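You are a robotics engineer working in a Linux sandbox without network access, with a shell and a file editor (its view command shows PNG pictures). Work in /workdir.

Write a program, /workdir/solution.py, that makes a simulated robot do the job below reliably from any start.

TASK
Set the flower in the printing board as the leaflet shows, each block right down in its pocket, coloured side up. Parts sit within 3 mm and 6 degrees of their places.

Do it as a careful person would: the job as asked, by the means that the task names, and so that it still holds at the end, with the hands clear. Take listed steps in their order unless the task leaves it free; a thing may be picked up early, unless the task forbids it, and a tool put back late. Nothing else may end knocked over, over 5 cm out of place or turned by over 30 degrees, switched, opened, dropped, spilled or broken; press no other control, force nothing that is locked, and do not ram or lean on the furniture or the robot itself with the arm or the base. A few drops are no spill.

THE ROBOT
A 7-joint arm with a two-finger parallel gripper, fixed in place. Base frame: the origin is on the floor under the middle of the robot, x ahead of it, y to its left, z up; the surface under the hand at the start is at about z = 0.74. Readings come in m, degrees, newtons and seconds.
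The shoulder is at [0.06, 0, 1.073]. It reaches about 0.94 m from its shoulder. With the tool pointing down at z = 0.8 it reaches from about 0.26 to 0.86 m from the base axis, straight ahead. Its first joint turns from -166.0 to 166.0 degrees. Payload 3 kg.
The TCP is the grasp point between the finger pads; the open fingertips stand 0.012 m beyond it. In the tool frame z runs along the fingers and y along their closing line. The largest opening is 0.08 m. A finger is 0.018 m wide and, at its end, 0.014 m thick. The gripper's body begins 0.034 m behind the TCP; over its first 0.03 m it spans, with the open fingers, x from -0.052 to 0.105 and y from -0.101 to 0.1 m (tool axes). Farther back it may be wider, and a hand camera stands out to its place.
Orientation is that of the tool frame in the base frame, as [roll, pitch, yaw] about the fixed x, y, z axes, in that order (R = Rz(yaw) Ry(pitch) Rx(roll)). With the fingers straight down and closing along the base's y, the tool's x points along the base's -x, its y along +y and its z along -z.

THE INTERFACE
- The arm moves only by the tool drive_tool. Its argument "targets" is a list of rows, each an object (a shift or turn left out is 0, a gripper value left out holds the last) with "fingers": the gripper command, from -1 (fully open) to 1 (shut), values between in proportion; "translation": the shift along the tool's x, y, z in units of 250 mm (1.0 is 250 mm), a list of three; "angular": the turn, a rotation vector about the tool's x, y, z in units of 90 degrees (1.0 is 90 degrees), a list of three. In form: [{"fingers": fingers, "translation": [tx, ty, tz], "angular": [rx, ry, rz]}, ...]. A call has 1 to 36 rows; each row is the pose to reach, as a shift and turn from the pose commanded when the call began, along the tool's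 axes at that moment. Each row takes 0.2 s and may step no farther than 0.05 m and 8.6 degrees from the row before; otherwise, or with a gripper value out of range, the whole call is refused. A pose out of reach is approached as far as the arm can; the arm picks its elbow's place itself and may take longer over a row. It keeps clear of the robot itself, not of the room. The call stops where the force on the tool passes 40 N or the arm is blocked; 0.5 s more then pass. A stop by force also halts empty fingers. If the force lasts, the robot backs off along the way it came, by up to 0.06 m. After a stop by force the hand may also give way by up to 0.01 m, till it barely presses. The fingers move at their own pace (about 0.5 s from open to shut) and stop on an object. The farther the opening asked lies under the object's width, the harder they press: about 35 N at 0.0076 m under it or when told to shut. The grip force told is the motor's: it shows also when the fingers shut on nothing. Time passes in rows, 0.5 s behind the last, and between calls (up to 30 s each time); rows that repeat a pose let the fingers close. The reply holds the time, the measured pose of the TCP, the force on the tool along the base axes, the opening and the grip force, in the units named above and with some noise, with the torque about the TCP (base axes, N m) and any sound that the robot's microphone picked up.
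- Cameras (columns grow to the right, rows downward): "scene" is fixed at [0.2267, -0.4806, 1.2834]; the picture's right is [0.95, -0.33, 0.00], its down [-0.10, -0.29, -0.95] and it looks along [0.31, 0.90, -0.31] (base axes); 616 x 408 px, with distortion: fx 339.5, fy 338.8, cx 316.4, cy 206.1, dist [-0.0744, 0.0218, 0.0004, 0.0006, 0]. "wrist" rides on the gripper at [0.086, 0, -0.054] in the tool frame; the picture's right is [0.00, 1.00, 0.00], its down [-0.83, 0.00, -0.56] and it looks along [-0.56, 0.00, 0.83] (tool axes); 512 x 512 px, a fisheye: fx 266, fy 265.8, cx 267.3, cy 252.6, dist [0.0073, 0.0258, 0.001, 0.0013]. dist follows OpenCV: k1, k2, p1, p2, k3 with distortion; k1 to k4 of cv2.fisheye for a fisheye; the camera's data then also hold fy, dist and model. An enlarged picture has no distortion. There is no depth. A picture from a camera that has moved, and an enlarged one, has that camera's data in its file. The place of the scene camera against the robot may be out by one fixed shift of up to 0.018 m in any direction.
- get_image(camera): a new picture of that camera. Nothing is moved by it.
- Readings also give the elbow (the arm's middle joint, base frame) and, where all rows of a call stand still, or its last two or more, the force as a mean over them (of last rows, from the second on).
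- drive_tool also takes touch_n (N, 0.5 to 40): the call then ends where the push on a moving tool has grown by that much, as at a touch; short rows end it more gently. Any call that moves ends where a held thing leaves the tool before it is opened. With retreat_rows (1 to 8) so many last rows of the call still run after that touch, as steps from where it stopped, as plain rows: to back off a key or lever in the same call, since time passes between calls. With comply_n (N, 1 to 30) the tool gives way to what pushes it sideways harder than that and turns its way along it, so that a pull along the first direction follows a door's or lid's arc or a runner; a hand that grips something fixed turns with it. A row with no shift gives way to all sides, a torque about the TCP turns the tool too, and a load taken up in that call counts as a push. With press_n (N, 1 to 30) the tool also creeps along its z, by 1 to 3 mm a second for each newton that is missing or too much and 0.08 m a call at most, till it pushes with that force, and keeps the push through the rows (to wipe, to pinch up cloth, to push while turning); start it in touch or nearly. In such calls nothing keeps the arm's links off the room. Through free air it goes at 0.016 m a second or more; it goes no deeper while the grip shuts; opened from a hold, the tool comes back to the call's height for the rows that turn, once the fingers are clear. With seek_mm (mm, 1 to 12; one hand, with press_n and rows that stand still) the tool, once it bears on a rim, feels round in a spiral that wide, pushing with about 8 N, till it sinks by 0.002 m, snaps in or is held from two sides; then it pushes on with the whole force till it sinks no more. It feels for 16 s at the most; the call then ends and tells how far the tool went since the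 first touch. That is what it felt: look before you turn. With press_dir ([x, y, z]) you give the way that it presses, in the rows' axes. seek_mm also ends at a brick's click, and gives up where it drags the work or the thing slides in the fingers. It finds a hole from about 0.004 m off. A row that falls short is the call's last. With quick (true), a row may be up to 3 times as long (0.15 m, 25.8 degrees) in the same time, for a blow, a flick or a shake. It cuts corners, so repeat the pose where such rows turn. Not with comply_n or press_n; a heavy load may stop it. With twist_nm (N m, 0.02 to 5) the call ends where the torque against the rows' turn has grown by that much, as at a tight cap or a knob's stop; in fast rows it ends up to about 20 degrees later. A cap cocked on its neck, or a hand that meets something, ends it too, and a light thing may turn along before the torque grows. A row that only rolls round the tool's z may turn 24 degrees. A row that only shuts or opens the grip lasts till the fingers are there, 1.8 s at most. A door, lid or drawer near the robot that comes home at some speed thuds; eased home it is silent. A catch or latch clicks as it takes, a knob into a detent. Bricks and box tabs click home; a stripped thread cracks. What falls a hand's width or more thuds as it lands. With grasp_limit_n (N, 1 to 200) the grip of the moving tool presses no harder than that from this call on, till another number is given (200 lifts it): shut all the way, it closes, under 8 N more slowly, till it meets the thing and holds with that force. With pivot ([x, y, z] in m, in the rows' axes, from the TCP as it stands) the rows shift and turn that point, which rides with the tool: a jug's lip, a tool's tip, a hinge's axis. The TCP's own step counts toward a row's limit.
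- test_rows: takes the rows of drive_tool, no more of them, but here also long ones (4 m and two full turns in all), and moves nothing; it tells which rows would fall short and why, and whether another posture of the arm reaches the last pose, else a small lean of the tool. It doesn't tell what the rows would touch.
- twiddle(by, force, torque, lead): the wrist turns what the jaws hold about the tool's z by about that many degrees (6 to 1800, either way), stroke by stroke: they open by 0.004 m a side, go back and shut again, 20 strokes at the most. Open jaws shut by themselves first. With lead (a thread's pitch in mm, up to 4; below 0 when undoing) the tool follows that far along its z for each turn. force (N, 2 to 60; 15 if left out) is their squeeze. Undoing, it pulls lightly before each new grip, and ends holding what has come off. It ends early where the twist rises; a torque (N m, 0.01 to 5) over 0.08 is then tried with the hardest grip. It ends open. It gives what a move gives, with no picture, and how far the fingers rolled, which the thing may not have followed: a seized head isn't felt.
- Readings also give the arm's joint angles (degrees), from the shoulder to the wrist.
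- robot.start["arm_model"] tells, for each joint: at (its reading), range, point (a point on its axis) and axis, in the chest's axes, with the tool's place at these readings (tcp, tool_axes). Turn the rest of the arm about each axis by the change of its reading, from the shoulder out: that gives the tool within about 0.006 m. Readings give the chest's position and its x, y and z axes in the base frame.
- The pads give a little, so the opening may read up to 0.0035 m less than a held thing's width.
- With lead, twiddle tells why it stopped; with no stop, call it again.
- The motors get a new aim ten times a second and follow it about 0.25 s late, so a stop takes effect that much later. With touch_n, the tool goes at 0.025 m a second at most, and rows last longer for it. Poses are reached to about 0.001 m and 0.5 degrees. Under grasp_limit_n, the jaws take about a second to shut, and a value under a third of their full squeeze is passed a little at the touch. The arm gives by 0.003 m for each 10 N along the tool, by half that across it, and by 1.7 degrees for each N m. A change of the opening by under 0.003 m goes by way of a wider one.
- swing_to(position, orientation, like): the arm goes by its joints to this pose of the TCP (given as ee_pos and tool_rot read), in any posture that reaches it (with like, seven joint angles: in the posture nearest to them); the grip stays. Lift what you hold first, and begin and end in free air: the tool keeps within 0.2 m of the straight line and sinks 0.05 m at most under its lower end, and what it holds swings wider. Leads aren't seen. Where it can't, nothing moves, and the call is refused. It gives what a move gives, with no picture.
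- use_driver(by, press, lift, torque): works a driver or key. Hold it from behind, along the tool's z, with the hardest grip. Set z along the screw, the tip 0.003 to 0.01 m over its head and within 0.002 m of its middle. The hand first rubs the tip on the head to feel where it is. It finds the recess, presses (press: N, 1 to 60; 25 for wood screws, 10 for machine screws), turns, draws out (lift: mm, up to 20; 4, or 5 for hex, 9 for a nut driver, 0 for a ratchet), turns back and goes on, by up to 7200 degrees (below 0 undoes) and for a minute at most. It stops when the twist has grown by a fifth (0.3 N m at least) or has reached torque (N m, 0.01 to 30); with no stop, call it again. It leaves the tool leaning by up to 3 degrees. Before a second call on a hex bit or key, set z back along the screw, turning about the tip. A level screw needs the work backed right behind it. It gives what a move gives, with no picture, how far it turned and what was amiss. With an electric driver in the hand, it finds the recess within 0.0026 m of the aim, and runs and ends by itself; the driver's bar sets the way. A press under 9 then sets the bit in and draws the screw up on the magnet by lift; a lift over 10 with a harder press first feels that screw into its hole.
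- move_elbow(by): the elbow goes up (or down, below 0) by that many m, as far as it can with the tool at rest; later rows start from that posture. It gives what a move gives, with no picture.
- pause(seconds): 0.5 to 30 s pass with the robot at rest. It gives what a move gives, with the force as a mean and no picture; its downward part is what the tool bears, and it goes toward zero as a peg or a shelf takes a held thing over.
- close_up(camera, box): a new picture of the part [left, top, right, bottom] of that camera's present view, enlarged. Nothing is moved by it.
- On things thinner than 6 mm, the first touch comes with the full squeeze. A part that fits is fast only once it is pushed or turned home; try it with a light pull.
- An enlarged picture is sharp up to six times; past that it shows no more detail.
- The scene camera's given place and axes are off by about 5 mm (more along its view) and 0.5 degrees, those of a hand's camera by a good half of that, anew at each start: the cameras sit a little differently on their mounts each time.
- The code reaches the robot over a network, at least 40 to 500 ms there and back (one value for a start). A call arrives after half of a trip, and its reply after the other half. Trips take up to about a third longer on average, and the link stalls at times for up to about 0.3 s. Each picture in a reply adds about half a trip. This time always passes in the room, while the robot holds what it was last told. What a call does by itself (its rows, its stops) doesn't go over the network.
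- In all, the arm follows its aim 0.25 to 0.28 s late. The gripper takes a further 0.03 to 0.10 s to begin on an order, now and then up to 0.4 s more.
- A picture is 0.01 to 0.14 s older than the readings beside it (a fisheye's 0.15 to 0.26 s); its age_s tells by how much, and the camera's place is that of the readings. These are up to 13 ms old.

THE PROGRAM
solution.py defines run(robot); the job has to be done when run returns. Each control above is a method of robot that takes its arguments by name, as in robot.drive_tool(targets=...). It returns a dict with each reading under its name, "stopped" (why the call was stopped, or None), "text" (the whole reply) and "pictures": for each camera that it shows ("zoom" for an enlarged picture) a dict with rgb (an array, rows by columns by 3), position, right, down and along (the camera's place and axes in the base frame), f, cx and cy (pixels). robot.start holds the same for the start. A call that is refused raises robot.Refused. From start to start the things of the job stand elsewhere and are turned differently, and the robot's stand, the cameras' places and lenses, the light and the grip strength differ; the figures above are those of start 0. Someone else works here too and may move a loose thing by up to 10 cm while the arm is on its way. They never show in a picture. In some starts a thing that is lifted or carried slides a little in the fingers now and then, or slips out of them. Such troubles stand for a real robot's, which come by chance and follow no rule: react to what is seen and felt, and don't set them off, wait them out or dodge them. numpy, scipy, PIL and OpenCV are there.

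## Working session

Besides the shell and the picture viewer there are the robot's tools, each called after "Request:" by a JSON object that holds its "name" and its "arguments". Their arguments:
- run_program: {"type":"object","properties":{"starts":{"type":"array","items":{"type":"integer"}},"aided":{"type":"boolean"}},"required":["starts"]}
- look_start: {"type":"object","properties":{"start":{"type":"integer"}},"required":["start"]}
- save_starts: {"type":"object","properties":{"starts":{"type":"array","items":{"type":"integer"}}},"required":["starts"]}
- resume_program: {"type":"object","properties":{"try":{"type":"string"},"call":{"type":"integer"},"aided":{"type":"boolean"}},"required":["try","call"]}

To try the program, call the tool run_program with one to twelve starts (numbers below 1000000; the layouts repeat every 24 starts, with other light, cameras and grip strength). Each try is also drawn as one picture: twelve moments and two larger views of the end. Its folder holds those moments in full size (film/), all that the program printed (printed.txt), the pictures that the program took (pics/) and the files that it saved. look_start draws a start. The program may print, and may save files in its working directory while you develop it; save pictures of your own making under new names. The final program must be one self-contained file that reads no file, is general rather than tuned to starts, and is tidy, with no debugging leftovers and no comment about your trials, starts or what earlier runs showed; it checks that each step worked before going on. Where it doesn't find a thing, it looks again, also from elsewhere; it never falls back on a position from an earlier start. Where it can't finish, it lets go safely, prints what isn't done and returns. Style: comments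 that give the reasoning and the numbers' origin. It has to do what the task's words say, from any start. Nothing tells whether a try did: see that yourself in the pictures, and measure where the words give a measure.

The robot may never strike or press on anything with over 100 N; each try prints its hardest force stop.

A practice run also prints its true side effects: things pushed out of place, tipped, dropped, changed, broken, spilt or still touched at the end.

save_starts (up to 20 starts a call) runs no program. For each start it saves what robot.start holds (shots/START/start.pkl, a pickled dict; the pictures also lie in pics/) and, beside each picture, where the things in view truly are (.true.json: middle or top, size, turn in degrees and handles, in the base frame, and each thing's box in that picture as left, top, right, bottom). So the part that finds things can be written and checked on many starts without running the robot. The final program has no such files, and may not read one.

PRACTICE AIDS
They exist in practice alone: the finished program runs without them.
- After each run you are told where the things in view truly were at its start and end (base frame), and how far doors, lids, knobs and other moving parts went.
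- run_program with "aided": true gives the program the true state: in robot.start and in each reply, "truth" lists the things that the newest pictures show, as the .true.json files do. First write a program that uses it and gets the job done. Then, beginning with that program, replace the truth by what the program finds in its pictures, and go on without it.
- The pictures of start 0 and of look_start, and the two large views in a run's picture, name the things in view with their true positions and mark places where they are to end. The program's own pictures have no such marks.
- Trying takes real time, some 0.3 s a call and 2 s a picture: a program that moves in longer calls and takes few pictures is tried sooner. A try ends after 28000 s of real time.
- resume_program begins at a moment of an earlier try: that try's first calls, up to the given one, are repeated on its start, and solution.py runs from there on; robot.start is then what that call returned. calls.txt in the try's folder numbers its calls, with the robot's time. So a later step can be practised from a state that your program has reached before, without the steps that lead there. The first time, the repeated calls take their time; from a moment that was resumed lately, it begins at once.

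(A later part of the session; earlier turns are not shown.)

```bash
cd /workdir; D=$(ls -d runs/* | tail -1); cut -c1-170 $D/printed.txt
```

```text
board 0.61 [ 0.77 -0.05  0.76] 0.0
leaflet 0.91 [ 0.16 -0.02] 3.5000000000000004
leaflet 0.73 [ 0.16 -0.02] 6.5
petals ['yellow', 'orange', 'yellow', 'orange', 'yellow', 'orange']
calibrated [774.72 -50.2  759.3 ] -0.02924097215349093 [-0.35 -1.81  5.6 ] [-0.16  0.18 -0.16] 0.98625
   seen leaf [ 772.29 -303.07  762.3 ] -94.4
   seen orange petal [ 630.41 -215.61  762.3 ] -16.3
   seen yellow petal [ 537.97 -232.67  762.3 ] -62.4
   seen yellow petal [ 812.04 -228.78  762.3 ] 29.1
   seen stalk [ 768.4  -418.28  762.3 ] 0.2
   seen orange petal [649.81 103.03 762.3 ] -156.8
   seen yellow petal [731.95 106.78 762.3 ] 145.0
   seen flower centre [504.75 171.79 762.3 ] 0.0
   seen leaf [598.67 290.96 762.3 ] 23.2
   seen orange petal [770.77 243.01 762.3 ] 168.2
== flower centre 58.5
   plan flower centre 1.39 direct [504.75 171.79 762.3 ] 0.0 grip [-60.  -0.  -0.] 0.016
   plan flower centre 0.0 direct [505.06 172.24 762.3 ] 0.0 grip [-60.  -0.  -0.] 0.016
   gripped 0.0363 0.037899878690408256 [ 0.34 -0.34  0.5 ]
   held [-0.17  1.09  0.32] [-0.54  0.28  0.  ] 0.85
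   above [ 0.91 -0.11  2.63]
   down [ 0.11  0.09 -7.27] [0.3, 0.0, 0.4]
   sits [-3.45  4.55  3.8 ] [-6.5  -7.78  0.49] 0.81
== flower centre 89.4
   plan flower centre 0.02 direct [770.42 -42.93 782.3 ] 0.0 grip [-60.  -0.  -0.] 0.016
   not confirmed
   seen leaf [ 772.22 -303.31  762.3 ] -94.4
   seen orange petal [ 630.55 -215.86  762.3 ] -16.6
   seen yellow petal [ 538.17 -232.86  762.3 ] -62.2
   seen yellow petal [ 811.97 -228.83  762.3 ] 28.9
   seen stalk [ 768.29 -418.36  762.3 ] -0.1
   seen orange petal [649.56 102.47 762.3 ] -157.2
   seen yellow petal [731.57 106.25 762.3 ] 144.3
   seen leaf [598.83 291.19 762.3 ] 23.3
   seen orange petal [770.93 242.98 762.3 ] 168.1
== flower centre 124.9
   seen leaf [ 772.5 -303.1  762.3] -94.5
   seen orange petal [ 630.48 -215.65  762.3 ] -16.7
   seen yellow petal [ 537.99 -232.66  762.3 ] -61.9
   seen yellow petal [ 812.15 -228.7   762.3 ] 29.3
   seen stalk [ 768.49 -418.42  762.3 ] 0.3
   seen orange petal [649.53 102.79 762.3 ] -156.5
   seen yellow petal [731.59 106.5  762.3 ] 144.5
   seen leaf [598.92 291.04 762.3 ] 23.3
   seen orange petal [770.99 242.96 762.3 ] 168.6
== flower centre 159.1
   seen leaf [ 772.36 -303.16  762.3 ] -94.3
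   seen orange petal [ 630.4  -215.64  762.3 ] -16.6
   seen yellow petal [ 538.06 -232.97  762.3 ] -61.5
   seen yellow petal [ 812.11 -228.72  762.3 ] 29.1
   seen stalk [ 768.56 -418.49  762.3 ] 0.2
   seen orange petal [649.43 102.92 762.3 ] -156.8
   seen yellow petal [731.45 106.66 762.3 ] 144.8
   seen leaf [599.06 291.63 762.3 ] 23.3
   seen orange petal [771.   242.78 762.3 ] 168.0
== flower centre 191.3
   seen leaf [ 772.36 -303.03  762.3 ] -94.4
   seen orange petal [ 630.82 -215.94  762.3 ] -16.6
   seen yellow petal [ 538.45 -232.99  762.3 ] -62.0
   seen yellow petal [ 812.41 -228.9   762.3 ] 29.1
   seen stalk [ 768.82 -418.53  762.3 ] 0.3
   seen orange petal [649.63 102.88 762.3 ] -157.2
   seen yellow petal [731.57 106.5  762.3 ] 144.8
   seen leaf [598.82 291.31 762.3 ] 23.0
   seen orange petal [770.76 242.77 762.3 ] 168.2
== flower centre 223.6
   seen leaf [ 772.29 -303.03  762.3 ] -94.2
   seen orange petal [ 630.73 -215.84  762.3 ] -16.5
   seen yellow petal [ 538.26 -232.81  762.3 ] -62.2
   seen yellow petal [ 812.29 -228.92  762.3 ] 29.1
   seen stalk [ 768.5  -418.28  762.3 ] 0.1
   seen orange petal [649.6  102.77 762.3 ] -156.8
   seen yellow petal [731.65 106.56 762.3 ] 144.8
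   seen leaf [598.71 291.09 762.3 ] 23.2
   seen orange petal [770.68 242.98 762.3 ] 168.4
== flower centre 257.4
   seen leaf [ 772.11 -303.34  762.3 ] -94.4
   seen orange petal [ 630.52 -215.59  762.3 ] -16.5
   seen yellow petal [ 538.14 -232.68  762.3 ] -61.8
   seen yellow petal [ 812.09 -228.68  762.3 ] 29.1
   seen stalk [ 768.22 -418.17  762.3 ] 0.1
   seen orange petal [649.74 103.13 762.3 ] -156.9
   seen yellow petal [731.83 106.97 762.3 ] 144.9
   seen leaf [598.79 291.25 762.3 ] 23.1
   seen orange petal [770.96 242.81 762.3 ] 167.9
== yellow petal 290.9
   plan yellow petal 0.7 direct [ 538.14 -232.68  762.3 ] -61.8 grip [ 0. -0.  0.] 0.016
   plan yellow petal 0.08 direct [ 538.83 -232.99  762.3 ] -61.6 grip [ 0. -0.  0.] 0.016
   gripped 0.0266 0.02785108889651321 [-0.31 -0.3  -0.5 ]
   STOP 305.6 stopped in row 8: the held thing left the tool; the commanded pose is now the measured one [0.7191, -0.0165, 0.8113] [9.7, 40.4, -12.1, 100.8, 12.1, 40.3, 2
   LOST clock: 305.6
ee_pos: [0.7191, -0.0165, 0.8113]
tool_rot: [-179.8, -0.3, 149.9]
contact_force: [-0.3, 1.0, 0.9]
moment: [0.03, -0.03, -0.01]
finger_gap: 0.0002
grip_force: 32.0
joint angles: [9.7, 40.4, -12.1, 100.8, 12.1, 40.3, 21.3]
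elbow: [0.3255, 0.0298, 1.2631]
joints allow a turn about the tool's z of: [120.0, -270.0]
chest position: [-0.0001, -0.0001, 1.0728]
chest axes: [[1.0, 0.0, 0.0], [0.0, 1.0, 0.0], [0.0, 0.0, 1.0]]
stopped in row 8: the held thing left the tool; the commanded pose is now the measured one
== yellow petal 309.8
   plan yellow petal 0.39 direct [731.96 107.15 762.3 ] 145.0 grip [180.  -0.   0.] 0.016
   plan yellow petal 0.14 direct [732.25 107.29 762.3 ] 145.9 grip [180.  -0.   0.] 0.016
   gripped 0.027 0.02785108889651321 [ 0.12 -0.5  -0.3 ]
   held [ 1.9  -0.55  1.6 ] [ 0.39  0.27 -1.54] 0.84
   above [-0.46 -0.3   1.52]
   down [0.04 0.1  1.02] [0.0, 0.9, -0.7]
   held [-0.22  0.15 -0.55] [ 0.04  0.32 -0.19] 0.91
   above [-0.12  0.27  1.73]
   down [-0.02  0.57 -0.37] [0.0, 0.9, -0.5]
   held [-0.04 -0.38  0.68] [-0.23 -0.11 -0.11] 0.91
   above [-0.22 -0.57  2.48]
   down [-0.02 -0.87  1.68] [-0.1, 0.2, -0.2]
   held [-0.32 -0.05 -0.56] [-0.46  0.31 -0.25] 0.89
   above [0.25 0.51 2.21]
   down [ 0.45  0.71 -2.19] [-0.1, 0.1, -0.7]
   down2 [ 0.44  0.51 -7.38] [-0.6, 3.0, 4.9]
   sits [-6.81 -0.52 -2.52] [-1.03 -6.51 -0.26] 0.88
== yellow petal 358.4
   plan yellow petal 1.11 direct [ 812.09 -228.68  762.3 ] 29.1 grip [ 0. -5.  0.] 0.016
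   plan yellow petal 0.46 direct [ 811.67 -229.11  762.3 ] 26.3 grip [ 0. -5.  0.] 0.016
   gripped 0.0269 0.02785108889651321 [ 0.84 -0.54 -0.9 ]
   held [-1.18  0.63  1.1 ] [-0.83 -0.12  1.04] 0.95
   above [0.54 0.19 1.54]
   down [ 0.24  0.19 -0.76] [0.0, -0.1, 0.8]
   held [ 0.48 -0.09  0.25] [-0.12 -0.07 -0.02] 0.92
   above [-0.78  0.27  1.74]
   down [-0.22  0.9  -7.18] [0.1, 0.3, 0.0]
   sits [-1.22  0.73  1.63] [-0.34  0.59 -0.41] 0.98
== yellow petal 393.5
   seen leaf [ 772.39 -303.27  762.3 ] -94.4
   seen orange petal [ 630.66 -215.74  762.3 ] -16.5
   seen stalk [ 768.44 -417.94  762.3 ] -0.0
   seen orange petal [649.53 102.81 762.3 ] -156.9
   seen yellow petal [ 763.58 -108.01  782.3 ] 89.2
   seen leaf [598.67 291.11 762.3 ] 23.3
   seen orange petal [770.73 243.07 762.3 ] 168.4
== yellow petal 423.4
   plan yellow petal 0.72 direct [ 763.58 -108.01  782.3 ] 89.2 grip [180.  -0.   0.] 0.016
   not confirmed
   seen leaf [ 772.36 -303.17  762.3 ] -94.4
   seen orange petal [ 630.32 -215.72  762.3 ] -16.5
   seen stalk [ 768.33 -418.44  762.3 ] 0.4
   seen orange petal [649.54 102.82 762.3 ] -156.6
   seen yellow petal [ 763.67 -107.75  782.3 ] 90.1
   seen leaf [598.83 291.02 762.3 ] 23.1
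   seen orange petal [770.83 242.88 762.3 ] 168.3
== yellow petal 460.2
   plan yellow petal 0.72 direct [ 763.67 -107.75  782.3 ] 90.1 grip [180.  -0.   0.] 0.016
   not confirmed
   seen leaf [ 772.51 -303.28  762.3 ] -94.2
   seen orange petal [ 630.49 -215.61  762.3 ] -16.4
   seen stalk [ 768.42 -418.12  762.3 ] -0.1
   seen orange petal [649.72 102.75 762.3 ] -157.0
   seen leaf [598.91 291.03 762.3 ] 23.0
   seen orange petal [770.99 242.83 762.3 ] 168.3
== yellow petal 497.1
   seen leaf [ 772.34 -303.39  762.3 ] -94.3
   seen orange petal [ 630.48 -216.06  762.3 ] -16.7
   seen stalk [ 768.24 -418.43  762.3 ] 0.3
   seen orange petal [649.49 102.95 762.3 ] -156.7
   seen leaf [598.94 291.35 762.3 ] 23.1
   seen orange petal [770.83 242.91 762.3 ] 168.1
== yellow petal 529.4
   seen leaf [ 772.19 -303.21  762.3 ] -94.4
   seen orange petal [ 630.47 -215.89  762.3 ] -16.7
   seen stalk [ 768.17 -418.44  762.3 ] -0.0
   seen orange petal [649.47 102.82 762.3 ] -156.8
   seen leaf [598.71 291.1  762.3 ] 23.5
   seen orange petal [771.19 242.77 762.3 ] 168.1
== yellow petal 561.2
   seen stalk [ 768.89 -418.93  762.3 ] 0.9
   seen leaf [ 772.22 -303.28  762.3 ] -94.3
   seen orange petal [ 630.64 -215.84  762.3 ] -16.7
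   seen orange petal [649.53 103.   762.3 ] -156.8
   seen leaf [598.76 291.22 762.3 ] 23.3
   seen orange petal [770.75 242.74 762.3 ] 168.2
== yellow petal 593.2
   seen leaf [ 772.26 -303.16  762.3 ] -94.3
   seen orange petal [ 630.57 -215.68  762.3 ] -16.7
   seen stalk [ 768.51 -418.22  762.3 ] 0.5
   seen orange petal [649.68 103.04 762.3 ] -156.9
   seen yellow petal [ 763.98 -107.9   782.3 ] 90.0
   seen leaf [598.78 291.3  762.3 ] 23.3
   seen orange petal [770.79 242.77 762.3 ] 168.3
== yellow petal 624.9
   plan yellow petal 0.72 direct [ 763.98 -107.9   782.3 ] 90.0 grip [180.  -0.   0.] 0.016
   not confirmed
   seen leaf [ 772.19 -303.18  762.3 ] -94.4
   seen orange petal [ 630.79 -215.87  762.3 ] -16.8
   seen stalk [ 768.64 -418.41  762.3 ] 0.1
   seen orange petal [649.53 102.91 762.3 ] -157.0
   seen yellow petal [ 763.94 -107.9   782.3 ] 89.6
   seen leaf [598.86 291.31 762.3 ] 23.4
   seen orange petal [770.94 243.06 762.3 ] 168.2
== yellow petal 661.7
   plan yellow petal 0.72 direct [ 763.94 -107.9   782.3 ] 89.6 grip [180.  -0.   0.] 0.016
   not confirmed
   seen leaf [ 772.51 -303.27  762.3 ] -94.4
   seen orange petal [ 630.66 -215.63  762.3 ] -16.6
   seen stalk [ 768.8  -418.26  762.3 ] 0.2
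   seen orange petal [649.48 102.71 762.3 ] -156.5
   seen yellow petal [ 763.89 -108.27  782.3 ] 90.2
   seen leaf [598.89 291.18 762.3 ] 23.5
   seen orange petal [770.84 242.81 762.3 ] 168.0
== yellow petal 698.3
   plan yellow petal 0.72 direct [ 763.89 -108.27  782.3 ] 90.2 grip [180.  -0.   0.] 0.016
   not confirmed
   seen leaf [ 772.36 -303.26  762.3 ] -94.3
   seen orange petal [ 630.54 -215.77  762.3 ] -16.6
   seen stalk [ 768.57 -418.17  762.3 ] 0.2
   seen orange petal [649.47 102.66 762.3 ] -156.7
   seen yellow petal [ 763.8  -108.29  782.3 ] 89.3
   seen leaf [598.9 290.9 762.3] 23.5
   seen orange petal [771.08 242.89 762.3 ] 168.1
== orange petal 735.0
   plan yellow petal 6.0 ASIDE [ 763.8  -108.29  782.3 ] 89.3 grip [180.  -0.   0.] 0.016
   not confirmed
   plan orange petal 0.71 direct [ 630.79 -216.12  762.3 ] -14.9 grip [ 0. -0.  0.] 0.016
   plan orange petal 0.11 direct [ 631.93 -215.79  762.3 ] -15.4 grip [ 0. -0.  0.] 0.016
   gripped 0.0269 0.02785108889651321 [ 0.03 -0.22  0.5 ]
   held [-1.02 -0.04  0.01] [0.28 0.39 0.08] 0.95
   above [ 0.83 -0.54  2.74]
   down [ 0.13  0.16 -7.56] [0.5, -0.1, 0.3]
   sits [-0.72  0.26  1.68] [0.3  0.73 0.82] 1.0
== orange petal 768.1
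   plan orange petal 0.58 direct [649.47 102.66 762.3 ] -156.7 grip [180.  -0.   0.] 0.016
   plan orange petal 0.16 direct [650.33 103.36 762.3 ] -156.2 grip [180.  -0.   0.] 0.016
   gripped 0.0267 0.02785108889651321 [ 0.86 -0.22 -0.2 ]
   held [ 2.46 -0.21  1.6 ] [ 0.23  0.01 -1.06] 0.87
   above [ 0.14 -1.15  1.78]
   down [ 0.84 -0.95 -4.82] [0.0, -0.6, -0.1]
   down2 [ 0.04 -0.75 -6.7 ] [0.2, -2.9, 5.0]
   sits [-5.39 -1.38 -1.23] [ 3.52 -6.01 -1.34] 0.94
== orange petal 798.8
   plan orange petal 0.93 direct [771.08 242.89 762.3 ] 168.1 grip [0. 5. 0.] 0.016
   plan orange petal 0.22 direct [770.45 244.19 762.3 ] 166.2 grip [0. 5. 0.] 0.016
   gripped 0.0264 0.02785108889651321 [-0.77 -0.25 -0.4 ]
   held [-1.4   0.09  1.52] [ 0.64  0.06 -0.35] 0.88
   above [0.18 0.17 2.81]
   down [0.27 0.06 0.11] [0.0, 0.3, 0.5]
   held [-0.42 -0.13  0.11] [ 0.17 -0.   -0.07] 0.87
   above [-0.86  0.02  1.67]
   down [ 0.23 -0.58 -0.14] [1.3, -2.1, 1.0]
   held [0.12 0.13 0.13] [-0.06  0.02 -0.1 ] 0.88
   above [0.43 0.42 3.14]
   down [0.23 0.42 0.94] [1.1, -1.5, 0.3]
   held [ 0.41 -0.12 -0.19] [-0.07 -0.09 -0.05] 0.9
   above [-0.46  0.22  2.01]
   down [ 0.04 -0.48 -0.19] [0.8, -1.1, 0.0]
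   sits [-2.36 -0.05  2.64] [-2.5   0.66 -0.11] 0.9
== orange petal 845.5
   seen stalk [ 769.04 -418.9   762.3 ] 1.0
   seen leaf [ 772.4  -303.19  762.3 ] -94.3
   seen yellow petal [ 763.95 -107.51  782.3 ] 90.9
   seen leaf [598.88 291.22 762.3 ] 23.0
== orange petal 873.5
   plan yellow petal 6.0 ASIDE [ 763.95 -107.51  782.3 ] 90.9 grip [180.  -0.   0.] 0.016
   not confirmed
   seen leaf [ 772.19 -303.21  762.3 ] -94.3
   seen stalk [ 768.42 -418.11  762.3 ] 0.2
   seen yellow petal [ 763.75 -107.77  782.3 ] 90.0
   seen leaf [598.9  291.48 762.3 ] 23.6
== orange petal 910.0
   plan yellow petal 6.0 ASIDE [ 763.75 -107.77  782.3 ] 90.0 grip [ 0. -0.  0.] 0.016
   not confirmed
   plan orange petal 0.26 direct [775.58 -11.79 782.3 ] -85.6 grip [180.  -0.   0.] 0.016
   not confirmed
   seen leaf [ 772.43 -303.15  762.3 ] -94.3
   seen stalk [ 768.39 -418.32  762.3 ] 0.3
   seen leaf [598.67 291.55 762.3 ] 23.0
== orange petal 949.8
   seen leaf [ 772.46 -303.2   762.3 ] -94.3
   seen stalk [ 768.42 -418.17  762.3 ] 0.1
   seen yellow petal [ 763.93 -107.75  782.3 ] 90.2
   seen leaf [598.75 290.85 762.3 ] 23.1
== orange petal 980.9
   plan yellow petal 6.0 ASIDE [ 763.93 -107.75  782.3 ] 90.2 grip [180.  -0.   0.] 0.016
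   not confirmed
   seen leaf [ 772.25 -303.26  762.3 ] -94.3
   seen stalk [ 768.37 -418.35  762.3 ] -0.1
   seen yellow petal [ 763.25 -107.51  782.3 ] 90.2
   seen leaf [598.67 290.94 762.3 ] 23.1
== orange petal 1019.0
   plan yellow petal 6.0 ASIDE [ 763.25 -107.51  782.3 ] 90.2 grip [180.  -0.   0.] 0.016
   not confirmed
   seen leaf [ 772.4  -303.25  762.3 ] -94.3
   seen stalk [ 768.62 -418.21  762.3 ] 0.0
   seen leaf [598.92 291.52 762.3 ] 22.9
== orange petal 1055.5
   seen leaf [ 772.27 -303.35  762.3 ] -94.2
   seen stalk [ 768.43 -417.74  762.3 ] 0.6
   seen yellow petal [ 763.91 -107.44  782.3 ] 89.8
   seen leaf [598.84 290.93 762.3 ] 23.4
== orange petal 1086.8
   plan yellow petal 6.0 ASIDE [ 763.91 -107.44  782.3 ] 89.8 grip [180.  -0.   0.] 0.016
   not confirmed
   seen stalk [ 768.86 -418.97  762.3 ] 0.9
   seen leaf [ 772.38 -303.28  762.3 ] -94.2
   seen orange petal [763.96   7.39 782.3 ] -88.3
   seen leaf [598.81 291.4  762.3 ] 23.2
== orange petal 1123.4
   plan orange petal 0.98 direct [763.96   7.39 782.3 ] -88.3 grip [ 0. -0.  0.] 0.016
   not confirmed
   seen leaf [ 772.09 -303.5   762.3 ] -94.3
   seen stalk [ 768.35 -418.56  762.3 ] 0.4
   seen leaf [598.61 291.04 762.3 ] 23.5
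== orange petal 1159.8
   seen leaf [ 772.48 -303.3   762.3 ] -94.3
   seen stalk [ 768.77 -418.33  762.3 ] 0.3
   seen leaf [598.7  291.32 762.3 ] 23.4
== stalk 1190.7
   plan stalk 3.42 direct [ 768.77 -418.33  762.3 ] 0.3 grip [  0. -15.   0.] 0.016
   plan stalk 2.89 direct [ 768.65 -418.5   762.3 ] 0.1 grip [  0. -15.   0.] 0.016
   gripped 0.0134 0.014200000000009285 [ 0.6  -0.19 -0.75]
   held [-1.18 -0.08  1.53] [ 0.56 -0.14  0.07] 0.85
   above [-0.85 -0.34  1.58]
   down [-0.45 -0.44 -7.32] [-0.6, -0.1, 0.6]
   sits [ 1.26 -0.83 -0.96] [ 3.61 -1.03  0.19] 0.78
== leaf 1219.7
   plan leaf 0.87 direct [598.7  291.32 762.3 ] 23.4 grip [ 0. -0.  0.] 0.016
   plan leaf 0.09 direct [599.55 291.42 762.3 ] 23.6 grip [ 0. -0.  0.] 0.016
   gripped 0.0289 0.02988968184636878 [ 0.22  0.28 -1.4 ]
   held [-0.64 -0.06  1.91] [-0.05  0.14  0.63] 0.96
   above [0.06 0.76 1.91]
   down [-0.24  0.36 -7.57] [0.3, 0.4, 1.4]
   sits [-0.35  0.38  1.42] [-0.33  0.42  0.01] 0.96
== leaf 1247.0
   plan leaf 1.06 direct [ 772.25 -303.67  762.3 ] -94.4 grip [180.   5.   0.] 0.016
   plan leaf 0.36 direct [ 772.39 -303.13  762.3 ] -95.5 grip [180.   5.   0.] 0.016
   gripped 0.0288 0.02988968184636878 [-1.06  0.36 -0.1 ]
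   held [2.35 0.35 1.56] [-0.16  0.15  1.31] 0.92
   above [ 1.05 -2.49 27.06]
   down [ 1.05 -2.19 27.06] [-0.6, 0.6, 1.1]
   STOP 1269.5 stopped in row 2: the force on the tool passed its limit at 40 N (the readings are from after the stop); the commanded pose is now the measured one [0.6351
   held [-3.11  0.18  6.25] [-0.25 -7.38  0.82] 0.92
   above [ 1.59  4.26 27.18]
   down [ 1.53  4.21 27.06] [-0.6, 1.0, 0.8]
   STOP 1275.3 stopped in row 2: the force on the tool passed its limit at 45 N (the readings are from after the stop); the commanded pose is now the measured one [0.638,
   held [-0.09 -0.   -0.43] [ 0.03 -0.24  0.04] 0.96
   above [ 4.72  1.29 25.97]
   down [ 4.62  1.39 26.07] [-0.4, 0.1, 1.3]
   STOP 1281.1 stopped in row 2: the force on the tool passed its limit at 43 N (the readings are from after the stop); the commanded pose is now the measured one [0.6394
   held [0.17 0.12 0.27] [-0.12 -0.02 -0.01] 0.9
   above [ 6.34  1.72 25.44]
   down [ 6.67  1.94 25.34] [0.1, 1.0, 1.5]
   sits [2.76 1.87 2.01] [-2.74 -3.21 -6.39] 0.25
== leaf 1293.0
== leaf 1321.1
== leaf 1352.8
== leaf 1383.9
== leaf 1416.0
   seen yellow petal [ 763.98 -107.47  782.3 ] 90.5
== leaf 1447.1
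   plan yellow petal 6.0 ASIDE [ 763.98 -107.47  782.3 ] 90.5 grip [180.  -0.   0.] 0.016
   not confirmed
   seen yellow petal [ 763.99 -108.07  782.3 ] 89.5
== leaf 1483.2
   plan yellow petal 6.0 ASIDE [ 763.99 -108.07  782.3 ] 89.5 grip [180.  -0.   0.] 0.016
   not confirmed
   seen yellow petal [ 763.88 -107.91  782.3 ] 89.8
== leaf 1519.8
   plan yellow petal 6.0 ASIDE [ 763.88 -107.91  782.3 ] 89.8 grip [ 0. -0.  0.] 0.016
   not confirmed
   plan orange petal 6.0 ASIDE [775.65 -11.85 782.3 ] -85.2 grip [180.  -0.   0.] 0.016
   not confirmed
filled 4
                                                                                                                                                                          
```

```bash
cd /workdir; cat build.sh; wc -l src/*; cat src/10_head.py src/20_kit.py src/30_view.py
```

```text
#!/bin/bash
cd /workdir
if [ "$1" = final ]; then cat src/[0-9]*.py | grep -v '#DBG' > solution.py; else cat src/[0-9]*.py > solution.py; fi
python3 -c "import ast;ast.parse(open('/workdir/solution.py').read())"; wc -l solution.py
   87 src/10_head.py
   90 src/20_kit.py
  126 src/30_view.py
  102 src/40_board.py
  108 src/50_blocks.py
  120 src/60_arm.py
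  111 src/70_plan.py
  352 src/80_job.py
    8 src/90_run.py
 1104 total
"""Set the ten blocks of the printing flower into their pockets, as the leaflet shows.

The pockets leave only 0.7 mm of play a side, and the hand camera sits a few mm off its given
place.  So the camera is first calibrated on the board, which is screwed down.  Then each block
is measured where it lies, again in the fingers over its pocket, felt down to the pocket's floor
and checked by sight.  Lengths are in m, angles in degrees, and a pose is a 4 x 4 matrix.
"""
import itertools
from collections import namedtuple

import cv2
import numpy as np
from numpy.linalg import inv, norm
from scipy.interpolate import CubicSpline
from scipy.ndimage import gaussian_filter1d
from scipy.optimize import least_squares
from scipy.spatial.transform import Rotation

MM = 0.001


class GiveUp(Exception):
    """The job can't be carried on."""


# ---------------------------------------------------------------------------------- geometry

def shift(x=0.0, y=0.0, z=0.0):
    pose = np.eye(4)
    pose[:3, 3] = x, y, z
    return pose


def turn(x=0.0, y=0.0, z=0.0):
    """The turn by this rotation vector."""
    pose = np.eye(4)
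    pose[:3, :3] = cv2.Rodrigues(np.radians([x, y, z]))[0]
    return pose


def rotation_vector(pose):
    return Rotation.from_matrix(pose[:3, :3]).as_rotvec(degrees=True)


def carried(pose, points):
    """Points of a pose's own frame in its parent's; also for a stack of poses."""
    offset = pose[:3, 3] if pose.ndim == 2 else pose[:, None, :3, 3]
    return np.asarray(points) @ np.swapaxes(pose[..., :3, :3], -1, -2) + offset


def at_height(points, z):
    points = np.asarray(points, float)
    return np.concatenate([points, np.full(points.shape[:-1] + (1,), z)], -1)


def unit(vectors):
    return vectors / (norm(vectors, axis=-1, keepdims=True) + 1e-12)


def lattice(*axes):
    return np.array(list(itertools.product(*axes)), float)


def yaw_of(pose):
    return np.degrees(np.arctan2(pose[..., 1, 0], pose[..., 0, 0]))


def tilt_of(pose):
    return np.degrees(np.arccos(np.clip(pose[..., 2, 2], -1, 1)))


def apart(a, b):
    return norm(a[:3, 3] - b[:3, 3])


def level(pose, z):
    """The same place and yaw, upright at this height."""
    return shift(*pose[:2, 3], z) @ turn(z=yaw_of(pose))


def between(a, b, part):
    """The pose so far along the straight way from a to b."""
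    pose = a @ turn(*(part * rotation_vector(inv(a) @ b)))
    pose[:3, 3] += part * (b[:3, 3] - a[:3, 3])
    return pose


# ----------------------------------------------------------------------------------- the kit
# Its sizes are measured in calibrated close-ups, its heights by touch.

TABLE_Z = 0.74               # as given; only for the first search, then the board tells it
BOARD_THICKNESS = 20 * MM
POCKET_DEPTH = 8 * MM
PLAY = 0.7 * MM              # between a block and its pocket's wall
BLOCK_HEIGHT = 23 * MM
# A block is a wooden foot under a coloured cap with a small bevel.  The cap's three edges, as
# (inset from the foot's outline, z):
CAP_EDGES = ((1.1 * MM, 0.0), (0.3 * MM, -1.0 * MM), (0.3 * MM, -9.0 * MM))


class Shape:
    """A block's outline.  Its frame: the middle of the top face, x to the tip, z up."""

    def __init__(self, half_rim, fitting_turns):
        """half_rim: points (mm) on one side of the pocket's rim, from the tip to the other end."""
        half = np.array(half_rim, float) * MM
        loop = np.vstack([half, half[-2:0:-1] * (1, -1), half[:1]])
        run = np.r_[0, np.cumsum(norm(np.diff(loop, axis=0), axis=1))]
        curve = CubicSpline(run, loop, bc_type="periodic")
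        along = np.linspace(0, run[-1], 120, endpoint=False)
        self.tangents = at_height(unit(curve(along, 1)), 0)
        self.normals = np.cross(self.tangents, (0, 0, 1))
        self.rim = at_height(curve(along), 0)
        self.cap = [self.ring(*edge) for edge in CAP_EDGES]
        self.foot = [self.ring(0, CAP_EDGES[-1][1]), self.ring(0, -BLOCK_HEIGHT)]
        self.hull = np.vstack([self.ring(0, 0), self.foot[1]])[::3]
        self.fitting_turns = fitting_turns

    def ring(self, inset, z):
        return self.rim - (PLAY + inset) * self.normals + (0, 0, z)


def slot(length, width):
    """Half the rim of a slot with round ends; a circle if it is as long as wide."""
    angles = np.linspace(0, np.pi / 2, 9)[:-1]
    straight = (length - width) / 2
    end = np.c_[straight + width / 2 * np.cos(angles), width / 2 * np.sin(angles)]
    side = [(x, width / 2) for x in np.linspace(straight, -straight, int(straight) + 1)]
    return np.vstack([end, side, end[::-1] * (-1, 1)])


DISC = Shape(slot(39.3, 39.3), range(0, 360, 30))
BAR = Shape(slot(95.2, 15.6), (0, 180))
PETAL = Shape([(27.64, 0), (27.36, 1.13), (26.74, 2.07), (25.15, 3.53), (21.32, 5.86),
               (15.21, 8.69), (7.87, 11.45), (0.31, 13.54), (-7.47, 14.6), (-14.17, 14.17),
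               (-19.52, 12.51), (-23.97, 9.17), (-26.82, 4.42), (-27.59, 0)], (0,))
LEAF = Shape([(34.74, 0), (34.1, 1.31), (33.09, 2.14), (31.24, 3.11), (26.25, 5.29),
              (18.65, 8.22), (9.65, 11.3), (0.5, 13.89), (-8.88, 15.41), (-17.02, 15.51),
              (-23.66, 14.11), (-29.49, 10.71), (-33.42, 5.3), (-34.56, 0)], (0,))

Kind = namedtuple("Kind", "name shape colour count")
CENTRE = Kind("flower centre", DISC, "brown", 1)
YELLOW = Kind("yellow petal", PETAL, "yellow", 3)
ORANGE = Kind("orange petal", PETAL, "orange", 3)
STALK = Kind("stalk", BAR, "green", 1)
LEAVES = Kind("leaf", LEAF, "green", 2)
KINDS = (CENTRE, YELLOW, ORANGE, STALK, LEAVES)          # in the order of the leaflet's steps

# The board's frame: on its top face in the middle of the flower, x away from the stalk.
BOARD_CORNERS = at_height([(-0.185, -0.1), (0.085, -0.1), (0.085, 0.1), (-0.185, 0.1)], 0)
BOARD_MIDDLE = BOARD_CORNERS.mean(0)
PETAL_ANGLES = range(30, 360, 60)
RIMS = ([(DISC, shift())]
        + [(PETAL, turn(z=angle) @ shift(55 * MM) @ turn(z=180)) for angle in PETAL_ANGLES]
        + [(BAR, shift(-126 * MM))]
        + [(LEAF, shift(-134 * MM, side * 52 * MM) @ turn(z=side * 60)) for side in (1, -1)])

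# The leaflet's frame: on the table under the middle of its lower edge, x to its back.  On the
# card, places are (to the right, up) from there.
LEAFLET_SIZE = (0.425, 0.305)
LEAFLET_LEAN = 31
LEAFLET_DRAWINGS = MM * np.array([                       # the corners of its eight brown boards
    [(-174, 248), (-107, 233), (-132, 160), (-195, 177)],
    [(-102, 241), (-2, 218), (-2, 141), (-102, 141)],
    [(29, 232), (97, 219), (72, 145), (4, 159)], [(131, 234), (198, 220), (173, 146), (106, 160)],
    [(-193, 108), (-104, 108), (-106, 8), (-203, 26)], [(-74, 102), (-6, 89), (-31, 15), (-98, 29)],
    [(28, 114), (96, 100), (71, 27), (3, 41)], [(112, 116), (190, 116), (190, 12), (112, 12)]])
DRAWN_FLOWER = MM * np.array((151, 83))                  # in the drawing "from above"
DRAWN_PETAL_RADIUS = 24 * MM


def on_card(places):
    """Places on the card as points of the leaflet's frame."""
    lean = np.radians(LEAFLET_LEAN)
    return np.asarray(places) @ [(0, -1, 0), (np.sin(lean), 0, np.cos(lean))] + (0, 0, 3 * MM)


# ---------------------------------------------------------------------------------- pictures

def colour_cast(rgb):
    """The camera's tint, from all that is nearly grey: mostly the table."""
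    pixels = rgb[::4, ::4].reshape(-1, 3).astype(float)
    high, low = pixels.max(1), pixels.min(1)
    grey = pixels[(high > 50) & (high < 250) & (low > 0.75 * high)]
    return np.median(grey / grey.mean(1, keepdims=True), 0) if len(grey) else np.ones(3)


def hue_and_saturation(rgb):
    """The 12 grey levels that are added keep dark shadows from looking strongly coloured."""
    hue = cv2.cvtColor(np.float32(rgb), cv2.COLOR_RGB2HSV)[..., 0]
    return hue, np.ptp(rgb, axis=-1) / (rgb.max(-1) + 12)


class View:
    """A picture with its camera's lens and pose (x right, y down, z ahead)."""

    def __init__(self, picture, mount=np.eye(4), cast=None):
        self.cast = colour_cast(picture["rgb"]) if cast is None else cast
        self.rgb = np.float32(picture["rgb"] / self.cast)
        self.size = np.array(self.rgb.shape[1::-1])
        axes = np.transpose([picture["right"], picture["down"], picture["along"]])
        self.given = shift(*picture["position"])
        self.given[:3, :3] = Rotation.from_matrix(axes).as_matrix()
        self.mount = mount
        self.focal = np.array([picture["f"], picture.get("fy", picture["f"])])
        self.middle = np.array([picture["cx"], picture["cy"]])
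        self.model, self.dist = picture.get("model"), picture.get("dist")

    @property
    def pose(self):
        return self.given @ self.mount

    @property
    def eye(self):
        return self.pose[:3, 3]

    def pixels(self, points):
        """Where points appear, by OpenCV's lens models."""
        local = carried(inv(self.pose), points)
        flat, ahead = local[..., :2], local[..., 2:]
        if self.model == "fisheye":
            angle = np.arctan2(norm(flat, axis=-1, keepdims=True), ahead)
            flat = unit(flat) * angle * np.polyval([*self.dist[3::-1], 1], angle ** 2)
        else:
            flat = flat / np.maximum(ahead, 1e-3)
            if self.dist is not None:
                k1, k2, p1, p2, k3 = self.dist
                r2 = (flat ** 2).sum(-1, keepdims=True)
                flat = (flat * (np.polyval([k3, k2, k1, 1], r2) + 2 * flat @ [[p2], [p1]])
                        + r2 * (p2, p1))
        return np.clip(flat * self.focal + self.middle, -9999, 9999)

    def rays(self, pixels):
        """The directions in which pixels look."""
        flat = (np.reshape(pixels, (-1, 1, 2)) - self.middle) / self.focal
        if self.dist is not None:
            lens = cv2.fisheye if self.model == "fisheye" else cv2
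            flat = lens.undistortPoints(flat, np.eye(3), np.array(self.dist, float))
        return unit(at_height(flat[:, 0], 1)) @ self.pose[:3, :3].T

    def on_level(self, pixels, z):
        rays = self.rays(pixels)
        return self.eye + rays * (z - self.eye[2]) / np.minimum(rays[:, 2:], -1e-3)

    def shows(self, points, border=3):
        pixels = self.pixels(points)
        inside = ((pixels > border) & (pixels < self.size - 1 - border)).all(-1)
        if self.model == "fisheye":                      # its corners are black
            inside &= norm(pixels - self.middle, axis=-1) < 0.57 * self.size[0] - border
        return inside

    def sample(self, points, image=None):
        """The picture's colours, or another image's values, at a 2-D array of points."""
        pixels = np.float32(self.pixels(points))
        return cv2.remap(self.rgb if image is None else image, pixels, None, cv2.INTER_LINEAR)

    def paint(self, points):
        """The mask of a convex body."""
        mask = np.zeros(self.rgb.shape[:2], np.uint8)
        hull = cv2.convexHull(np.int32(np.round(16 * self.pixels(points))))
        return cv2.fillConvexPoly(mask, hull, 1, shift=4).astype(bool)

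    def colour_masks(self):
        """Bare wood has a hue of 28 to 34 and a saturation under 0.55.  The paints' are: brown
        20, 0.45; orange 23, 0.75; yellow 42, 0.8 (58, 0.5 if overexposed); green 100, 0.45."""
        hue, saturation = hue_and_saturation(cv2.GaussianBlur(self.rgb, (0, 0), 0.8))
        return {"brown": (hue < 25) & (saturation > 0.33) & (saturation < 0.6),
                "orange": (hue < 34) & (saturation >= 0.6),
                "yellow": (hue >= 34) & (hue < 65)
                & (saturation > np.interp(hue, (36, 46), (0.6, 0.42))),
                "green": (hue >= 65) & (hue < 135) & (saturation > 0.27)}


def find_edges(view, points, tangents, outward, reach, weigh):
    """Search the picture across a model's outline, up to `reach` either way.

    weigh(inner colours, outer colours) tells how much a step looks like the edge sought.  Gives
    which points found one, and the normals of the planes through the camera and these edges.
    """
    sight = points - view.eye
    across = unit(np.cross(tangents, sight))
    across *= np.sign((across * outward).sum(1, keepdims=True))
    per_metre = norm(view.pixels(points + MM * across) - view.pixels(points), axis=1) / MM
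    step = 0.5 / max(np.median(per_metre), 100)          # half a pixel
    side = 5                                             # steps from an edge to clean colour
    count = int(max(reach / step, 4)) + side
    offsets = step * np.arange(-count, count + 1)
    lines = points[:, None] + across[:, None] * offsets[:, None]
    colours = view.sample(lines)
    slope = norm(gaussian_filter1d(colours, 1.5, axis=1, order=1), axis=2)[:, side:-side]
    smooth = gaussian_filter1d(colours, 1.5, axis=1)
    score = slope * weigh(smooth[:, :-2 * side], smooth[:, 2 * side:])
    rows, last = np.arange(len(points)), slope.shape[1] - 2
    best = np.clip(score.argmax(1), 1, last)
    found = (score[rows, best] > 0.5) & view.shows(lines[:, [0, -1]]).all(1)
    for _ in range(2):                                   # on to the slope's own peak
        best = np.clip(best - 1 + np.argmax([slope[rows, best + k] for k in (-1, 0, 1)], 0), 1, last)
    before, peak, after = (slope[rows, best + k] for k in (-1, 0, 1))
    fraction = np.clip((before - after) / (2 * np.minimum(before - 2 * peak + after, -1e-6)), -1, 1)
    edges = sight + across * (offsets[best + side] + step * fraction)[:, None]
    return found, unit(np.cross(tangents, edges))[found]
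```

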